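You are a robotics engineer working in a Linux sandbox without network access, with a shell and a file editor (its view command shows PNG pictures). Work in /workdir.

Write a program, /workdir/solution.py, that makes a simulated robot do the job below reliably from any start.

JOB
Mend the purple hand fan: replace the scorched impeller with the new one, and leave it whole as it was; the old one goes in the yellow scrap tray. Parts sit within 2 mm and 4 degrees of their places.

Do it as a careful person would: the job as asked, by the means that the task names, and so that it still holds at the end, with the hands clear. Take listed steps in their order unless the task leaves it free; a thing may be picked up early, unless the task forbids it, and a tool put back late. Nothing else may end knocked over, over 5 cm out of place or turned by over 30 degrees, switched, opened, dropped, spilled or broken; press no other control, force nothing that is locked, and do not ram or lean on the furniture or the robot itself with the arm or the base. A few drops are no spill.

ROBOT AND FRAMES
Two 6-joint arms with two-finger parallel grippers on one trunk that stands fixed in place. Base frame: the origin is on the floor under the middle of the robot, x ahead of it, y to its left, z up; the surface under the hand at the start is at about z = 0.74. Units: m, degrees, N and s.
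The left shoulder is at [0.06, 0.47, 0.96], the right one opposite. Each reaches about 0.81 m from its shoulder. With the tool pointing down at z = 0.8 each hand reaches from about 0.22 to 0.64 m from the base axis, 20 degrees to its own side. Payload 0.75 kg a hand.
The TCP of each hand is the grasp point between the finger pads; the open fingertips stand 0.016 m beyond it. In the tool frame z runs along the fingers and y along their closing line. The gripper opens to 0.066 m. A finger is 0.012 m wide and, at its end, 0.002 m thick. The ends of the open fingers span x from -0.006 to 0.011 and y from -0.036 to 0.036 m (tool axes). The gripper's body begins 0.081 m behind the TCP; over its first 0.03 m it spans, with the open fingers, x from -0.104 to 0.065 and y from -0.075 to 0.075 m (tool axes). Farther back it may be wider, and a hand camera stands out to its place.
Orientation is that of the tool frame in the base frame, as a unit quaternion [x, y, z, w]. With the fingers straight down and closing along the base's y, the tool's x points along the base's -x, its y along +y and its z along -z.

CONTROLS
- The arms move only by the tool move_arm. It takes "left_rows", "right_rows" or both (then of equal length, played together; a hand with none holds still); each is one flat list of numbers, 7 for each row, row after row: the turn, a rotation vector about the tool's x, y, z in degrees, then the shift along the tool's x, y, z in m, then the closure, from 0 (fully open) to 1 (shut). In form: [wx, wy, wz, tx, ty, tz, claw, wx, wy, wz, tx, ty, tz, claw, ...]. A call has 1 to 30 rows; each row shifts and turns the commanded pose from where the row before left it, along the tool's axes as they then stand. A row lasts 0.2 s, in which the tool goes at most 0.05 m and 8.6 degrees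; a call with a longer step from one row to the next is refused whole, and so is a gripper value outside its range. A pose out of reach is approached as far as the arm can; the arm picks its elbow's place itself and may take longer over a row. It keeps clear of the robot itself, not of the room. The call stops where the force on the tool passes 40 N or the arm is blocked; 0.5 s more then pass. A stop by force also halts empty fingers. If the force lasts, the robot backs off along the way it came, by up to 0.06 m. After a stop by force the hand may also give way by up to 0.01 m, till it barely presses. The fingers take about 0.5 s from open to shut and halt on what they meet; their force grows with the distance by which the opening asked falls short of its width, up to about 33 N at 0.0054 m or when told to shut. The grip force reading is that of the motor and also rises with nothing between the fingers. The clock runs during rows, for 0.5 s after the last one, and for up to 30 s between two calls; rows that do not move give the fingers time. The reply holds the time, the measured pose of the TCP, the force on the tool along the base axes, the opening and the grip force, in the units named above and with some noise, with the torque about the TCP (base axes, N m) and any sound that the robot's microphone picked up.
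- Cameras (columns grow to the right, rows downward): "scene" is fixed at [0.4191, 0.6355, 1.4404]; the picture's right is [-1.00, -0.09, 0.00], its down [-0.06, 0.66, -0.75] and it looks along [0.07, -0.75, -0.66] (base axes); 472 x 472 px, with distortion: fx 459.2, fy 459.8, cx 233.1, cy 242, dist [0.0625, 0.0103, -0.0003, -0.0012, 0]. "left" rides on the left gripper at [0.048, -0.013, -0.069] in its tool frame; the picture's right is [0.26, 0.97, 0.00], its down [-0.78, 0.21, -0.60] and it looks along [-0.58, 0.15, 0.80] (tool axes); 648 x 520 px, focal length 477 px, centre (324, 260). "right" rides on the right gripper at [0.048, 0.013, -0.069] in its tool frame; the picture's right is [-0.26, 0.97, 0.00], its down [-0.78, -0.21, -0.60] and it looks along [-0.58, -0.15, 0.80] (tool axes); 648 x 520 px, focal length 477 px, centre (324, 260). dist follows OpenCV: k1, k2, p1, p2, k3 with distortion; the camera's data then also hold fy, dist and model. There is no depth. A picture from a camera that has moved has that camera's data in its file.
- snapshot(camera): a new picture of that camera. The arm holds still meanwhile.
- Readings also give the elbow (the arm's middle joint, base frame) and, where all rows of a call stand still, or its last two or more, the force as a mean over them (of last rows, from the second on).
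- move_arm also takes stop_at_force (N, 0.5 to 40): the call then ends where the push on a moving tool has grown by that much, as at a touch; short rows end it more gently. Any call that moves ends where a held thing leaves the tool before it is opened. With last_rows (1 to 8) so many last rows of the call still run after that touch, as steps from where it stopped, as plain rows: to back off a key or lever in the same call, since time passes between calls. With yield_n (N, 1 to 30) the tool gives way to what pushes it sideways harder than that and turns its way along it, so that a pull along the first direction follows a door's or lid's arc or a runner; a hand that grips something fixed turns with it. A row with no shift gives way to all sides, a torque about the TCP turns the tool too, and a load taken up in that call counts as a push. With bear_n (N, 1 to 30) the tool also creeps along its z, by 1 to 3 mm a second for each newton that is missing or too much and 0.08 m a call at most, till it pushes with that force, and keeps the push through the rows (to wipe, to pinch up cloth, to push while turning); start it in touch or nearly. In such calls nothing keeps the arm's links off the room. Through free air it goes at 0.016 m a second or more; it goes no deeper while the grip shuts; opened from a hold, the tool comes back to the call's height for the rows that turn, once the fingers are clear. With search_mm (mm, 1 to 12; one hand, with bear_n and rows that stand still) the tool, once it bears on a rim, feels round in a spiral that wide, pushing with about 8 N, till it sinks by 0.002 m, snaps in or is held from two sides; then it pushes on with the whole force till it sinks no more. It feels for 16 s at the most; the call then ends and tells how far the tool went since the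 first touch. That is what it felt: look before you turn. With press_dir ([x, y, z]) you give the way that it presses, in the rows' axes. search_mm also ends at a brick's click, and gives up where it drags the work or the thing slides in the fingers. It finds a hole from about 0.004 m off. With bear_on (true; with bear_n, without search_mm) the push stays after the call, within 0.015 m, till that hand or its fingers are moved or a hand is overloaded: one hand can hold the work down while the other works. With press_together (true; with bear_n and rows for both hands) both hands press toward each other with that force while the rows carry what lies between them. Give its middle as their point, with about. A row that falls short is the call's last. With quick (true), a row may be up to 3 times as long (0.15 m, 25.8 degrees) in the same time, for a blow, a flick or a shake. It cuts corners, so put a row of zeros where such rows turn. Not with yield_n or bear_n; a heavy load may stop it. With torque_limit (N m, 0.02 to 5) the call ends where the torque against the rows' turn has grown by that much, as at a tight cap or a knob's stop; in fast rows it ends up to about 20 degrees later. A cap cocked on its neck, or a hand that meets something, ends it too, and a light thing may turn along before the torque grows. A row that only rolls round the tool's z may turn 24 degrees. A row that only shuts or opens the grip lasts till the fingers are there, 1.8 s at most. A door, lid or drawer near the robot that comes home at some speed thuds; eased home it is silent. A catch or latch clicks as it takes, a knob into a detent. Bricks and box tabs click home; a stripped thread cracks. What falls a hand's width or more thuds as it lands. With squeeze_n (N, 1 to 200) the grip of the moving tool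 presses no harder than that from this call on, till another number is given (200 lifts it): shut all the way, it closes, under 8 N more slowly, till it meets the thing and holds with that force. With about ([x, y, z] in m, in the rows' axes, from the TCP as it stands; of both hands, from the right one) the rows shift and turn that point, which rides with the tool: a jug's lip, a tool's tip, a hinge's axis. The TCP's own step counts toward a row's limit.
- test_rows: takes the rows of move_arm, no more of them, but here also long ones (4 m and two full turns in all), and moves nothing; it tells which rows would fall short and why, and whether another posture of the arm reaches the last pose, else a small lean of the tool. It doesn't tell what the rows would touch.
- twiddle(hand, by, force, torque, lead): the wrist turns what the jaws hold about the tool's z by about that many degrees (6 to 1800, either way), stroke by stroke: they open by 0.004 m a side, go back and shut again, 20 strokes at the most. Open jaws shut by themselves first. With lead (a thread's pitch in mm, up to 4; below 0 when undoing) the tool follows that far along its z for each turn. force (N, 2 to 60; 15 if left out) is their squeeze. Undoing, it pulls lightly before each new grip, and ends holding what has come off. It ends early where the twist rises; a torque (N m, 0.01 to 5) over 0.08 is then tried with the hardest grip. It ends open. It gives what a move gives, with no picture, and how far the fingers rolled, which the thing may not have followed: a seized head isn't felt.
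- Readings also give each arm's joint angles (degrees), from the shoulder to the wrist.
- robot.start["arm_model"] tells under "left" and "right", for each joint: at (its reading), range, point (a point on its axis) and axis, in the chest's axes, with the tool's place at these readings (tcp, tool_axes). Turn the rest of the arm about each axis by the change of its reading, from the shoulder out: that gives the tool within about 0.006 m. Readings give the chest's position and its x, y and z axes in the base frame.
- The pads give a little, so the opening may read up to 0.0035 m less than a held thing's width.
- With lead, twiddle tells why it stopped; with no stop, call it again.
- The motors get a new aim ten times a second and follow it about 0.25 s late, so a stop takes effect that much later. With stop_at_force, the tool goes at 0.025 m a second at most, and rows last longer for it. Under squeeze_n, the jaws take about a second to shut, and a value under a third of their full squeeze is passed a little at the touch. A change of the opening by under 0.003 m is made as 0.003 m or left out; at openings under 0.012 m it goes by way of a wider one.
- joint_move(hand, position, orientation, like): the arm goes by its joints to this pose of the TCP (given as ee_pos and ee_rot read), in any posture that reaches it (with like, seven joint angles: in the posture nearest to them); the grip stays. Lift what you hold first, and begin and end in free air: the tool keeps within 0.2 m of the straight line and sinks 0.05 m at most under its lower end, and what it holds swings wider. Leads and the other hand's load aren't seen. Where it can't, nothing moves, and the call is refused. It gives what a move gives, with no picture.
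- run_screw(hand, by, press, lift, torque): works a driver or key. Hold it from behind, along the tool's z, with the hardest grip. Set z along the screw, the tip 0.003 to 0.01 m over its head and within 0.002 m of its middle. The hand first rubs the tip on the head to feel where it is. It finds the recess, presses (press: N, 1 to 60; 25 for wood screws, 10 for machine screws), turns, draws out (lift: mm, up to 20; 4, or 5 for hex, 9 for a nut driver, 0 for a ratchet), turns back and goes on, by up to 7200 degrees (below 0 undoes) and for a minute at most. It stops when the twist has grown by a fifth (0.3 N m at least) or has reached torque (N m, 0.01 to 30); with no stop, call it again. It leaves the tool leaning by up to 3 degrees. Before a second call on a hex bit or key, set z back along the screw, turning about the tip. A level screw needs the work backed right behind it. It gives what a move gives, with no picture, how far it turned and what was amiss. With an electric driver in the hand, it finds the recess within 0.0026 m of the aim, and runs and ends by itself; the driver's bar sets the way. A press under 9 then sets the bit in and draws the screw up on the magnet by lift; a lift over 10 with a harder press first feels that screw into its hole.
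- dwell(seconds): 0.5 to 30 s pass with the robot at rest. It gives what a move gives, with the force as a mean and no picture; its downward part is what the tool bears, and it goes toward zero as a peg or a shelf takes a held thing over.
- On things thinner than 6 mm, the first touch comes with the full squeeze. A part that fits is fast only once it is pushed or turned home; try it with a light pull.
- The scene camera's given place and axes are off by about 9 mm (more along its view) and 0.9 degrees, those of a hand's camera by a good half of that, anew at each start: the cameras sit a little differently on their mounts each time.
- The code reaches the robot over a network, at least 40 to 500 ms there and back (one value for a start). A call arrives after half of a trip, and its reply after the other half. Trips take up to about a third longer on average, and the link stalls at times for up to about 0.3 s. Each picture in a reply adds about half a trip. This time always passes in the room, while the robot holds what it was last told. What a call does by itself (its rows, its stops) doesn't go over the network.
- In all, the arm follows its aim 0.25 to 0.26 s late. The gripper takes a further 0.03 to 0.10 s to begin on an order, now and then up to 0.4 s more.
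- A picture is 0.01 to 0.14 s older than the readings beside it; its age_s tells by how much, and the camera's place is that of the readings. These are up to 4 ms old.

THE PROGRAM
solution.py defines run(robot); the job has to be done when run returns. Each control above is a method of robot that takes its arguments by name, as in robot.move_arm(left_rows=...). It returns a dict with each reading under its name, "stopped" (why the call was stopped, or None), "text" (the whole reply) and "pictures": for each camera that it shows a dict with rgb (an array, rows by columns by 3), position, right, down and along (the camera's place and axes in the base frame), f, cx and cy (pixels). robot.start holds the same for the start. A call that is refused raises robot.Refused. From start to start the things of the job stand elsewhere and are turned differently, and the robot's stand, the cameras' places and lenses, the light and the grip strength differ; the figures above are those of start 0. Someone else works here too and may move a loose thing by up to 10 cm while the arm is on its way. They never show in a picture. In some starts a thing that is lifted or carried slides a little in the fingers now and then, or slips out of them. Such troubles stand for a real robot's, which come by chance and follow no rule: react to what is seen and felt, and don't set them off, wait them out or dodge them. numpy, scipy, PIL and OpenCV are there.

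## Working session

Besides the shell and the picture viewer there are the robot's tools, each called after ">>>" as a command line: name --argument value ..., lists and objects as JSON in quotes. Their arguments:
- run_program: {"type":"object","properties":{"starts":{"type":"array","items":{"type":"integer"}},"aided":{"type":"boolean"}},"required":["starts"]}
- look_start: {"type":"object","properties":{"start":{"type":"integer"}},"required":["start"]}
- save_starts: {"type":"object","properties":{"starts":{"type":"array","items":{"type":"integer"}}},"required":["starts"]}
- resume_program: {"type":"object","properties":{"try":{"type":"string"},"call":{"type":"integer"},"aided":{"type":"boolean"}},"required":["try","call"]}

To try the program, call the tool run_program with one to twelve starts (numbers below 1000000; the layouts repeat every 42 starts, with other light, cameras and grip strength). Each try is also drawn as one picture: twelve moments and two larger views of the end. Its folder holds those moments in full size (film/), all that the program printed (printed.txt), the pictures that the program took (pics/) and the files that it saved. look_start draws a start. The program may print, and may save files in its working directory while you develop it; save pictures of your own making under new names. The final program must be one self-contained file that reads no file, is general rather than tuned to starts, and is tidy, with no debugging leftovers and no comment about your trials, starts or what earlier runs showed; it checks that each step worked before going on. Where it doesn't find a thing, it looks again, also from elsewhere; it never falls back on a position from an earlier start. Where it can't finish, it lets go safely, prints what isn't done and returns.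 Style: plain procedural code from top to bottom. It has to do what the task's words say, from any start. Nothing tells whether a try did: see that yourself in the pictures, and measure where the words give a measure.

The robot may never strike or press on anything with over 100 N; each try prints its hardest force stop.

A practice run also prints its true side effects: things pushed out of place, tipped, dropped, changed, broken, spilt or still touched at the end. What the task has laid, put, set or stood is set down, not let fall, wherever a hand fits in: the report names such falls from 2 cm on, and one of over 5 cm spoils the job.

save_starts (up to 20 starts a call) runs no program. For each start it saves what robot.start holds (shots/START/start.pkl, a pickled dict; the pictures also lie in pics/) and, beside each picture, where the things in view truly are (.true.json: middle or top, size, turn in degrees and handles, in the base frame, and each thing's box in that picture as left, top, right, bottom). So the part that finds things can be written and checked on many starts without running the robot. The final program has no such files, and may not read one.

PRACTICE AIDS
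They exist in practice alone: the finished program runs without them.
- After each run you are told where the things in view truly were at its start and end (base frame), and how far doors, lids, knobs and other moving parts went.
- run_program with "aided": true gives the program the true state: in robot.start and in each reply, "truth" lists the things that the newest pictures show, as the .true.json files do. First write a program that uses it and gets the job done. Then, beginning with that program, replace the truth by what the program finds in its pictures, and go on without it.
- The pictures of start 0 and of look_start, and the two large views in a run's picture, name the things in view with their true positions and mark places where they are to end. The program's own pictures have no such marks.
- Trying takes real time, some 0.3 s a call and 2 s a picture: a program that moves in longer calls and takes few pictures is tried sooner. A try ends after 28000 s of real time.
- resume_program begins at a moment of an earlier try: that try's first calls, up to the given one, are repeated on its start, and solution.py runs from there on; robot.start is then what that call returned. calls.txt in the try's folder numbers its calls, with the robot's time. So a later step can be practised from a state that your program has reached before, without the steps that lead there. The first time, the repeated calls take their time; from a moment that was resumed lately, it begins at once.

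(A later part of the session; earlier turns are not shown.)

View /workdir/v/a.png

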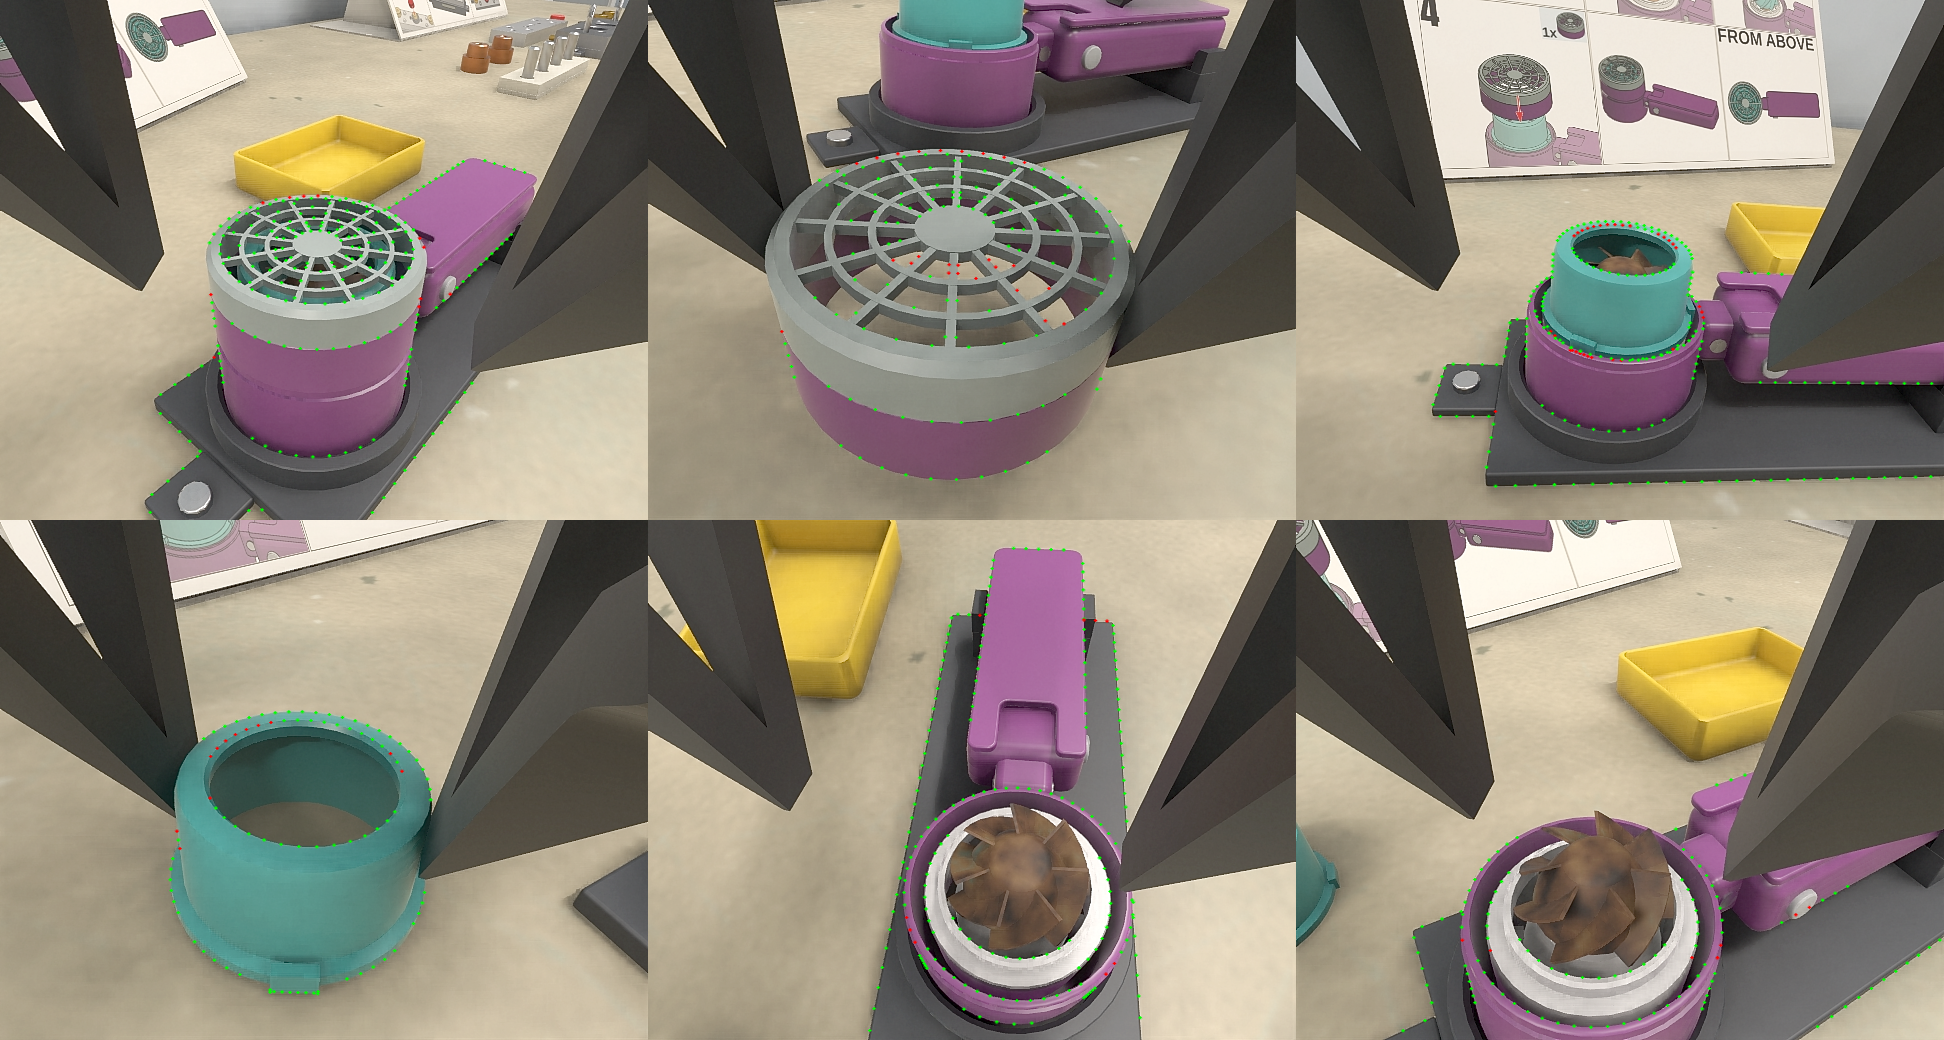

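```bash
cd /workdir; ls; wc -l src/*.py *.py; cat build.sh; cat src/a_geom.py src/b_arm.py
```

```text
P.pkl
X.pkl
__pycache__
ba.py
build.sh
dev.py
fing_ba.py
kin.py
mont.py
pics
plot.py
pr.sh
runs
shots
solution.py
src
start0
t1.py
t2.py
t3.py
t4.py
t5.py
t6.py
v
x1.py
x2.py
x_common.py
   77 src/a_geom.py
  121 src/b_arm.py
  177 src/c_vision.py
   45 src/d_shapes.py
   51 src/e_look.py
  125 ba.py
   16 dev.py
   99 fing_ba.py
   27 kin.py
   11 mont.py
   12 plot.py
  557 solution.py
   21 t1.py
   18 t2.py
   11 t3.py
   37 t4.py
   11 t5.py
   23 t6.py
   50 x1.py
   13 x2.py
   36 x_common.py
 1538 total
#!/bin/bash
cd /workdir; cat src/[a-y]_*.py "$@" > solution.py; python3 -m py_compile solution.py
import cv2
import numpy as np
from scipy.spatial.transform import Rotation

MM = 0.001
DEG = np.pi / 180
UP = np.array([0.0, 0.0, 1.0])
TABLE = 0.74


class Trouble(Exception):
    """A step that could not be done."""


# ---------------------------------------------------------------- poses

def turn(vector):
    return cv2.Rodrigues(np.asarray(vector, float))[0]


def turn_vector(matrix):
    return Rotation.from_matrix(matrix).as_rotvec()


def frame(place=(0, 0, 0), axes=None):
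    pose = np.eye(4)
    pose[:3, 3] = place
    if axes is not None:
        pose[:3, :3] = axes
    return pose


def upright(place, yaw=0.0):
    return frame(place, turn(UP * yaw))


def inverse(pose):
    return frame(-pose[:3, :3].T @ pose[:3, 3], pose[:3, :3].T)


def carry(pose, points):
    return np.asarray(points, float) @ pose[:3, :3].T + pose[:3, 3]


def nudged(pose, change):
    """The pose shifted by change[:3] and turned about its own origin by change[3:], both in the outer axes."""
    return frame(pose[:3, 3] + change[:3], turn(change[3:]) @ pose[:3, :3])


def raised(pose, height):
    return frame(UP * height) @ pose


def difference(goal, pose):
    return np.r_[goal[:3, 3] - pose[:3, 3], turn_vector(goal[:3, :3] @ pose[:3, :3].T)]


def yaw_of(pose):
    return np.arctan2(pose[1, 0] - pose[0, 1], pose[0, 0] + pose[1, 1])


def tilt_of(pose):
    return np.arccos(np.clip(pose[2, 2], -1, 1))


def wrapped(angle, period=2 * np.pi):
    return (angle + period / 2) % period - period / 2


def length(vector):
    return float(np.linalg.norm(vector))


def tool_pose(place, heading=0.0, lean=0.0, roll=0.0):
    """Fingers down, their closing line level, their tips leaning out towards the heading."""
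    return frame(place, turn(UP * heading) @ turn([0, -lean, 0]) @ np.diag([-1.0, 1.0, -1.0]) @ turn(UP * roll))


# ---------------------------------------------------------------- arms

JOINTS = [0, 1, 3, 4, 5, 6]
OPEN = 0.066
LAG_RISING = np.array([0.23, 0.3, 0.6, 0.2, -0.15, 0.25]) * DEG
LAG_FALLING = np.array([-0.23, -1.25, -0.2, -0.1, -0.3, -0.25]) * DEG
LEAD_GAIN = np.array([2.5, 5.0, 2.0, 0.5, 0.0, 0.5])


def make_arm(robot, hand):
    start = robot.start
    model = start['arm_model'][hand]
    chest = frame(start['chest position'], np.array(start['chest axes']).T)
    axes = np.array(model['axis'])[JOINTS] @ chest[:3, :3].T
    tool = Rotation.from_matrix(np.array(model['tool_axes']).T).as_matrix()
    side = 1 if hand == 'left' else -1
    lens = Rotation.from_matrix(np.array([[0.2562 * side, 0.9666, 0], [-0.7755, 0.2058 * side, -0.5967],
                                          [-0.5768, 0.1529 * side, 0.8024]]).T).as_matrix()
    arm = {'robot': robot, 'hand': hand, 'side': side, 'zero': np.array(model['at'])[JOINTS] * DEG,
           'range': np.array(model['range'])[JOINTS] * DEG, 'points': carry(chest, np.array(model['point'])[JOINTS]),
           'axes': axes / np.linalg.norm(axes, axis=1, keepdims=True), 'tool': chest @ frame(model['tcp'], tool),
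           'claw': 0.0, 'camera': frame([0.0477, -0.0127 * side, -0.0694], lens)}
    take_readings(arm, start)
    arm['aim'] = arm['read']
    return arm


def forward(arm, joints):
    """The tool's pose at these joint angles, and how it changes with each of them."""
    chain, axes, points = np.eye(4), [], []
    for axis, point, angle in zip(arm['axes'], arm['points'], joints - arm['zero']):
        axes.append(chain[:3, :3] @ axis)
        points.append(carry(chain, point))
        spin = turn(axis * angle)
        chain = chain @ frame(point - spin @ point, spin)
    pose = chain @ arm['tool']
    return pose, np.r_[np.cross(axes, pose[:3, 3] - points).T, np.transpose(axes)]


def joints_for(arm, goal, joints):
    """The joint angles near the given ones that reach the goal, or None."""
    for _ in range(25):
        pose, slopes = forward(arm, joints)
        miss = difference(goal, pose)
        if np.abs(miss).max() < 1e-6:
            return joints
        step = np.linalg.solve(slopes.T @ slopes + 1e-6 * np.eye(6), slopes.T @ miss)
        joints = joints + step * min(1.0, 0.4 / np.abs(step).max())
    return None


def take_readings(arm, reply):
    hand = arm['hand']
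    arm['read'] = frame(reply[hand + '_ee_pos'], Rotation.from_quat(reply[hand + '_ee_rot']).as_matrix())
    coarse = np.array(reply[hand + '_joint angles'])[JOINTS] * DEG
    fine = joints_for(arm, arm['read'], coarse)
    arm['joints'] = coarse if fine is None else fine
    arm['opening'], arm['force'], arm['reply'] = reply[hand + '_width'], np.array(reply[hand + '_force']), reply


def between(start, goal, stride=0.04):
    """Even steps from one pose to another, each short enough for a row."""
    change = difference(goal, start)
    count = int(max(1, np.ceil(length(change[:3]) / stride), np.ceil(length(change[3:]) / (6.5 * DEG))))
    return [nudged(start, change * (k + 1) / count) for k in range(count)]


def send(arm, aims, **options):
    """Commands a run of poses. Tells whether all of them were played."""
    rows, last = [], arm['aim']
    for aim in aims:
        for pose in between(last, aim, 0.049) if length(difference(aim, last)[3:]) > 8.4 * DEG or \
                length(difference(aim, last)[:3]) > 0.049 else [aim]:
            step = inverse(last) @ pose
            rows.append([*(turn_vector(step[:3, :3]) / DEG), *step[:3, 3], arm['claw']])
            last = pose
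    for first in range(0, len(rows), 30):
        flat = [float(value) for row in rows[first:first + 30] for value in row]
        reply = arm['robot'].move_arm(**{arm['hand'] + '_rows': flat}, **options)
        take_readings(arm, reply)
        if reply['stopped'] or 'out of reach' in reply['text']:
            arm['aim'] = arm['read']
            return False
    arm['aim'] = last
    return True


def follow(arm, poses, **options):
    """Takes the tool through poses (as read), leading each joint by what its friction holds it back."""
    joints = arm['joints']
    aimed = joints_for(arm, arm['aim'], joints)
    lead = np.zeros(6) if aimed is None else aimed - joints
    low, high = np.minimum(LAG_FALLING, lead), np.maximum(LAG_RISING, lead)
    aims = []
    for pose in poses:
        wanted = joints_for(arm, pose, joints)
        if wanted is None:
            raise Trouble('a pose lies beyond the reach of the %s arm' % arm['hand'])
        step, joints = wanted - joints, wanted
        fade = np.minimum(np.abs(step) / (6 * DEG), 1)
        low, high = low + fade * (LAG_FALLING - low), high + fade * (LAG_RISING - high)
        lead = np.clip(lead + LEAD_GAIN * step, low, high)
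        aims.append(forward(arm, joints + lead)[0])
    return send(arm, aims + aims[-1:], **options)


def settle(arm, goal, tolerance=0.6 * MM, tries=6):
    """Repeats small moves till the readings agree with the goal."""
    for _ in range(tries):
        miss = difference(goal, arm['read'])
        if length(miss[:2]) < tolerance and abs(miss[2]) < 2 * tolerance and length(miss[3:]) < 0.8 * DEG:
            return True
        follow(arm, between(arm['read'], nudged(arm['read'], miss * [0.8, 0.8, 0.8, 0.5, 0.5, 0.5]), 0.01))
    return False


def set_opening(arm, opening, **options):
    arm['claw'] = float(np.clip(1 - opening / OPEN, 0, 1))
    return send(arm, [arm['aim']] * 2, **options)
```

```bash
cd /workdir; cat src/c_vision.py src/d_shapes.py src/e_look.py
```

```text
# ---------------------------------------------------------------- fitting outlines to pictures

LIGHT, PURPLE, TEAL, BLUE, YELLOW = range(5)
MIXES = np.array([[0.33, 0.34, 0.33], [0.7, -1.4, 0.7], [-1.0, 0.5, 0.5], [-1.2, 0.0, 1.2], [0.6, 0.4, -1.0]], 'f4')


def make_view(picture, opening=0.066):
    """A picture split into the colour layers in which outlines are sought."""
    rgb = picture['rgb'].astype('f4')
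    layers = cv2.GaussianBlur(rgb, (0, 0), 0.8) @ MIXES.T / max(np.percentile(rgb.mean(2), 75), 40.0)
    return {'rgb': rgb, 'layers': np.ascontiguousarray(layers.transpose(2, 0, 1), 'f4'), 'f': picture['f'],
            'centre': np.array([picture['cx'], picture['cy']]) - 0.5, 'opening': opening,
            'free': np.ones(rgb.shape[:2], 'u1')}


def project(view, points):
    """Pixels of points given in the camera's axes."""
    return points[..., :2] / np.maximum(points[..., 2:], 0.005) * view['f'] + view['centre']


def sample(image, pixels):
    pixels = pixels.astype('f4')
    return cv2.remap(image, pixels[..., 0], pixels[..., 1], cv2.INTER_LINEAR, borderMode=cv2.BORDER_REPLICATE)


def in_sight(view, pixels):
    height, width = view['free'].shape
    column, row = np.round(pixels[..., 0]).astype(int), np.round(pixels[..., 1]).astype(int)
    inside = (column > 3) & (column < width - 4) & (row > 3) & (row < height - 4)
    return inside & (view['free'][row.clip(0, height - 1), column.clip(0, width - 1)] > 0)


def edges(points, tangents, layer, keep=None):
    """Edge samples (mm in, m out): place, direction and the layer that is higher on the edge's left."""
    points = np.asarray(points, float)
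    tangents = np.broadcast_to(tangents, points.shape)
    table = np.c_[points * MM, tangents / np.linalg.norm(tangents, axis=1, keepdims=True), np.full(len(points), layer)]
    return table if keep is None else table[keep]


def line(start, end, layer, count):
    start, end = np.array(start, float), np.array(end, float)
    return edges(start + np.outer((np.arange(count) + 0.5) / count, end - start), end - start, layer)


def ring(radius, z, layer, count, sense=1, eye=None, side=0, margin=0.2):
    """A level circle, higher inside (sense 1) or outside; side 1 keeps the part facing the eye, -1 the rest."""
    angle = (np.arange(count) + 0.5) * 2 * np.pi / count
    out = np.c_[np.cos(angle), np.sin(angle), 0 * angle]
    points = out * radius + UP * z
    keep = None
    if side:
        sight = (eye - points)[:, :2]
        keep = side * (sight * out[:, :2]).sum(1) > margin * np.linalg.norm(sight, axis=1)
    return edges(points, sense * np.cross(UP, out), layer, keep)


def flanks(radius, low, high, layer, count, eye):
    """The two outline edges of an upright cylinder."""
    spread = np.arccos(min(radius / max(length(eye[:2]), 1e-6), 1.0))
    if spread < 0.3:
        return np.zeros((0, 7))
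    found = []
    for sense in (1, -1):
        angle = np.arctan2(eye[1], eye[0]) + sense * spread
        ends = [[radius * np.cos(angle), radius * np.sin(angle), z] for z in (low, high)][::sense]
        found.append(line(*ends, layer, count))
    return np.vstack(found)


def hidden_by(points, eye, solids):
    """Which points lie behind one of the solids: (pose, radius or half sizes, low, high), sizes in mm."""
    hidden = np.zeros(len(points), bool)
    for pose, size, low, high in solids:
        to_solid = inverse(pose)
        start = carry(to_solid, points) / MM
        way = carry(to_solid, eye) / MM - start
        way[np.abs(way) < 1e-9] = 1e-9
        spans = [np.sort((np.array([low, high]) - start[:, 2:]) / way[:, 2:])]
        if np.isscalar(size):
            a, b = (way[:, :2] ** 2).sum(1), (way[:, :2] * start[:, :2]).sum(1)
            root = np.sqrt(np.maximum(b * b - a * ((start[:, :2] ** 2).sum(1) - size ** 2), 0))
            spans.append(np.c_[(-b - root) / a, (-b + root) / a])
        else:
            spans += [np.sort((np.array([-size[k], size[k]]) - start[:, k:k + 1]) / way[:, k:k + 1]) for k in (0, 1)]
        spans = np.array(spans)
        hidden |= np.maximum(spans[..., 0].max(0), 0) < np.minimum(spans[..., 1].min(0), 1)
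    return hidden


def outline(view, shape, pose, solids=()):
    """The edge samples of a shape (at a pose in the camera's axes) that can be seen, their pixels and normals."""
    table = shape(inverse(pose)[:3, 3] / MM)
    points = carry(pose, table[:, :3])
    pixels = project(view, points)
    along = project(view, carry(pose, table[:, :3] + 1e-4 * table[:, 3:6])) - pixels
    normals = np.c_[along[:, 1], -along[:, 0]] / (np.linalg.norm(along, axis=1, keepdims=True) + 1e-12)
    keep = in_sight(view, pixels) & ~hidden_by(points, np.zeros(3), solids) & (points[:, 2] > 0.02)
    return table[keep], pixels[keep], normals[keep]


def nearest_steps(view, layer, pixels, normals, reach):
    """For each sample the clearest nearby step of its layer along the normal: its offset and its clearness."""
    offsets = np.arange(-reach - 1, reach + 1.1, 0.5)
    spots = pixels[:, None] + normals[:, None] * offsets[None, :, None]
    across = np.c_[-normals[:, 1], normals[:, 0]][:, None]
    profile = np.zeros(spots.shape[:2], 'f4')
    for k in np.unique(layer):
        profile[layer == k] = sum(sample(view['layers'][k], (spots + s * across)[layer == k]) for s in (-1.2, 0, 1.2)) / 3
    slope, offsets = profile[:, 2:] - profile[:, :-2], offsets[1:-1]
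    peak = (slope[:, 1:-1] >= slope[:, :-2]) & (slope[:, 1:-1] > slope[:, 2:])
    worth = peak * np.sqrt(np.maximum(slope[:, 1:-1], 0)) * (1 - 0.5 * (offsets[1:-1] / (reach + 1)) ** 2)
    best, rows = worth.argmax(1) + 1, np.arange(len(slope))
    before, top, after = slope[rows, best - 1], slope[rows, best], slope[rows, best + 1]
    fine = np.clip(0.25 * (before - after) / np.minimum(before - 2 * top + after, -1e-6), -0.5, 0.5)
    return offsets[best] + fine, np.clip((top - 0.012) / 0.03, 0, 1) * (worth.max(1) > 0)


def fit(scene, spread, start=None, reaches=(8, 6, 4, 3, 2, 2)):
    """Fits parameters so that outlines lie on the edges in the pictures.

    scene(x) lists (view, shape, pose in the camera's axes, solids that hide it); spread is the doubt about each
    parameter beforehand. Gives the parameters, each outline's share and count of matched samples, and the doubt left.
    """
    spread = np.asarray(spread, float)
    x = np.zeros(len(spread)) if start is None else np.array(start, float)
    for reach in reaches:
        seen = []
        for view, shape, pose, solids in scene(x):
            table, pixels, normals = outline(view, shape, pose, solids)
            offset, clear = np.zeros(0), np.zeros(0)
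            if len(table):
                offset, clear = nearest_steps(view, table[:, 6].astype(int), pixels, normals, reach)
            seen.append((table[:, :3], pixels + normals * offset[:, None], normals, clear))

        def misses(y):
            return np.concatenate([((project(item[0], carry(item[2], points)) - target) * normals).sum(1)
                                   for item, (points, target, normals, _) in zip(scene(y), seen)])

        clear = np.concatenate([item[3] for item in seen])
        miss = misses(x)
        slopes = np.array([(misses(x + 1e-3 * step) - miss) / 1e-3 for step in np.diag(spread)]).T
        step, width = np.zeros(len(x)), 0.25 * reach
        for _ in range(6):
            weight = clear / (1 + ((miss + slopes @ step) / (2 * width)) ** 2) ** 2 / (1.0 + width ** 2)
            normal = slopes.T @ (slopes * weight[:, None]) + np.eye(len(x))
            step = -np.linalg.solve(normal, slopes.T @ (weight * miss) + x / spread)
        x = x + step * spread
    matched = np.split((np.abs(misses(x)) < 1.0) & (clear > 0.2), np.cumsum([len(item[3]) for item in seen])[:-1])
    return {'x': x, 'share': [m.mean() if len(m) else 0.0 for m in matched], 'count': [int(m.sum()) for m in matched],
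            'doubt': np.sqrt(np.diag(np.linalg.inv(normal))) * spread}


def best_shift(view, shapes, reach, blur=2.5):
    """Slides outlines (shape, pose, solids) over the picture: the best score and its shift in pixels."""
    key = ('slopes', blur)
    if key not in view:
        soft = [cv2.GaussianBlur(layer, (0, 0), blur) * blur for layer in view['layers']]
        view[key] = [np.dstack([cv2.Sobel(s, cv2.CV_32F, 1, 0), cv2.Sobel(s, cv2.CV_32F, 0, 1)]) / 8 for s in soft]
    whole = dict(view, free=np.ones_like(view['free']))
    parts = [outline(whole, *item) for item in shapes]
    table, pixels, normals = (np.concatenate([part[k] for part in parts]) for k in range(3))
    if len(table) < 10:
        return -1.0, np.zeros(2)
    thin = slice(None, None, len(table) // 220 + 1)
    layer, pixels, normals = table[thin, 6].astype(int), pixels[thin], normals[thin]
    steps = np.arange(-reach, reach + 0.1, blur)
    shifts = np.stack(np.meshgrid(steps, steps), -1).reshape(-1, 2)
    score = np.zeros(len(shifts))
    for k in np.unique(layer):
        spots = shifts[:, None] + pixels[layer == k]
        slope = sample(view[key][k], spots)
        along = (slope * normals[layer == k]).sum(2) / (np.linalg.norm(slope, axis=2) + 0.03)
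        score += (along * np.abs(along) * in_sight(view, spots)).sum(1)
    return score.max() / len(layer), shifts[score.argmax()]


# ---------------------------------------------------------------- shapes (mm; the origin is the middle of the foot)

def finger_corners(side, opening):
    """A finger's outline in the tool's axes: outer root, outer and inner near tip, far tip, far root."""
    corners = np.array([[14.15, 14.88, -14.09], [7.96, 2.24, 15.91], [7.96, -0.06, 15.91], [-1.8, -0.06, 15.95],
                        [-12.53, 2.9, -14.09]])
    corners[:, 1] = side * (corners[:, 1] + opening / MM / 2)
    return corners


def finger_shape(opening):
    found = []
    for side in (-1, 1):
        a, b, c, d, e = finger_corners(side, opening)
        for start, end, count in ((a + 0.1 * (b - a), b + 0.04 * (a - b), 16), (c + 0.2 * (d - c), d + 0.2 * (c - d), 6),
                                  (d + 0.04 * (e - d), d + 1.3 * (e - d), 20)):
            found.append(line(*[start, end][::-side], LIGHT, count))
    return lambda eye: np.vstack(found)


def cup_shape(eye, seated=False):
    found = [ring(28.0, 27, LIGHT, 36, -1), ring(7.2, 27, LIGHT, 16, 1, eye, -1), ring(30.6, 26.5, BLUE, 40, 1, eye, -1),
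             ring(31, 17, PURPLE, 48, -1, eye, 1, 0.5), flanks(31, 1, 16, PURPLE, 5, eye)]
    for k in range(12):
        spin = turn(UP * k * 30 * DEG)
        for sense in (1, -1):
            if sense * (eye @ spin[:, 1]) < 2:
                points = np.array([[r, 0.75 * sense, 27] for r in (10, 12, 17.5, 19, 24.5, 26)]) @ spin.T
                found.append(edges(points, -sense * spin[:, 0], LIGHT))
    if not seated:
        found.append(ring(31, 0, PURPLE, 48, 1, eye, 1))
    return np.vstack(found)


def plate_shape(eye):
    corners = [(40, -150), (40, 42), (11.5, 42), (11.5, 63), (-11.5, 63), (-11.5, 42), (-40, 42), (-40, -150)]
    found = []
    for a, b in zip(corners, corners[1:] + corners[:1]):
        a, b = np.array(a, float), np.array(b, float)
        facing = (eye[:2] - a) @ [b[1] - a[1], a[0] - b[0]] > 0
        z = 0 if facing else 4 if max(a[1], b[1]) > 50 else 6
        found.append(line([*b, z], [*a, z], LIGHT, int(length(b - a) / 5) + 1))
    return np.vstack(found)


# ---------------------------------------------------------------- looking

POSE_STEP = np.array([MM] * 3 + [DEG] * 3)


def mask_fingers(view, camera):
    for side in (-1, 1):
        a, b, c, d, e = finger_corners(side, view['opening'])
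        corners = np.array([a + 0.6 * (a - b), b, c, d, e + 1.2 * (e - d), [-20, side * 75, -55], [25, side * 60, -40]])
        pixels = project(view, carry(inverse(camera), corners * MM)).clip(-3000, 3000)
        cv2.fillConvexPoly(view['free'], cv2.convexHull(pixels.astype('i4')), 0)
    view['free'] = cv2.erode(view['free'], np.ones((9, 9), 'u1'))


def look(arm):
    picture = arm['robot'].snapshot(camera=arm['hand'])['pictures'][arm['hand']]
    return view_of(arm, picture)


def view_of(arm, picture):
    view = make_view(picture, arm['opening'])
    view['read'] = arm['read']
    mask_fingers(view, arm['camera'])
    return view


def calibrate_camera(arm, pictures):
    """Finds where the camera sits on the hand from the outline of the open fingers."""
    view = make_view(dict(pictures[0], rgb=np.max([picture['rgb'] for picture in pictures], axis=0)))
    shape, mount = finger_shape(OPEN), arm['camera']
    trials = []
    for depth in np.arange(-14, 14.1, 2) * MM:
        camera = mount @ frame([0, 0, depth])
        score, shift = best_shift(view, [(shape, inverse(camera), ())], 80)
        trials.append((score, camera @ frame([*(-shift * (0.095 - depth) / view['f']), 0])))
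    fits = []
    for _, camera in sorted(trials, key=lambda trial: -trial[0])[:3]:
        fits.append(fit(lambda x: [(view, shape, inverse(nudged(mount, x)), ())], POSE_STEP * [12, 12, 12, 1, 1, 1],
                        difference(camera, mount), (12, 8, 6, 4, 3, 2, 2)))
    best = max(fits, key=lambda result: result['count'][0])
    if best['count'][0] < 55:
        return False
    arm['camera'] = nudged(mount, best['x'])
    return True


def swung(view, shift):
    """The turn of the camera that moves the picture by so many pixels."""
    return frame(axes=turn(np.array([shift[1], -shift[0], 0]) / view['f']))
```

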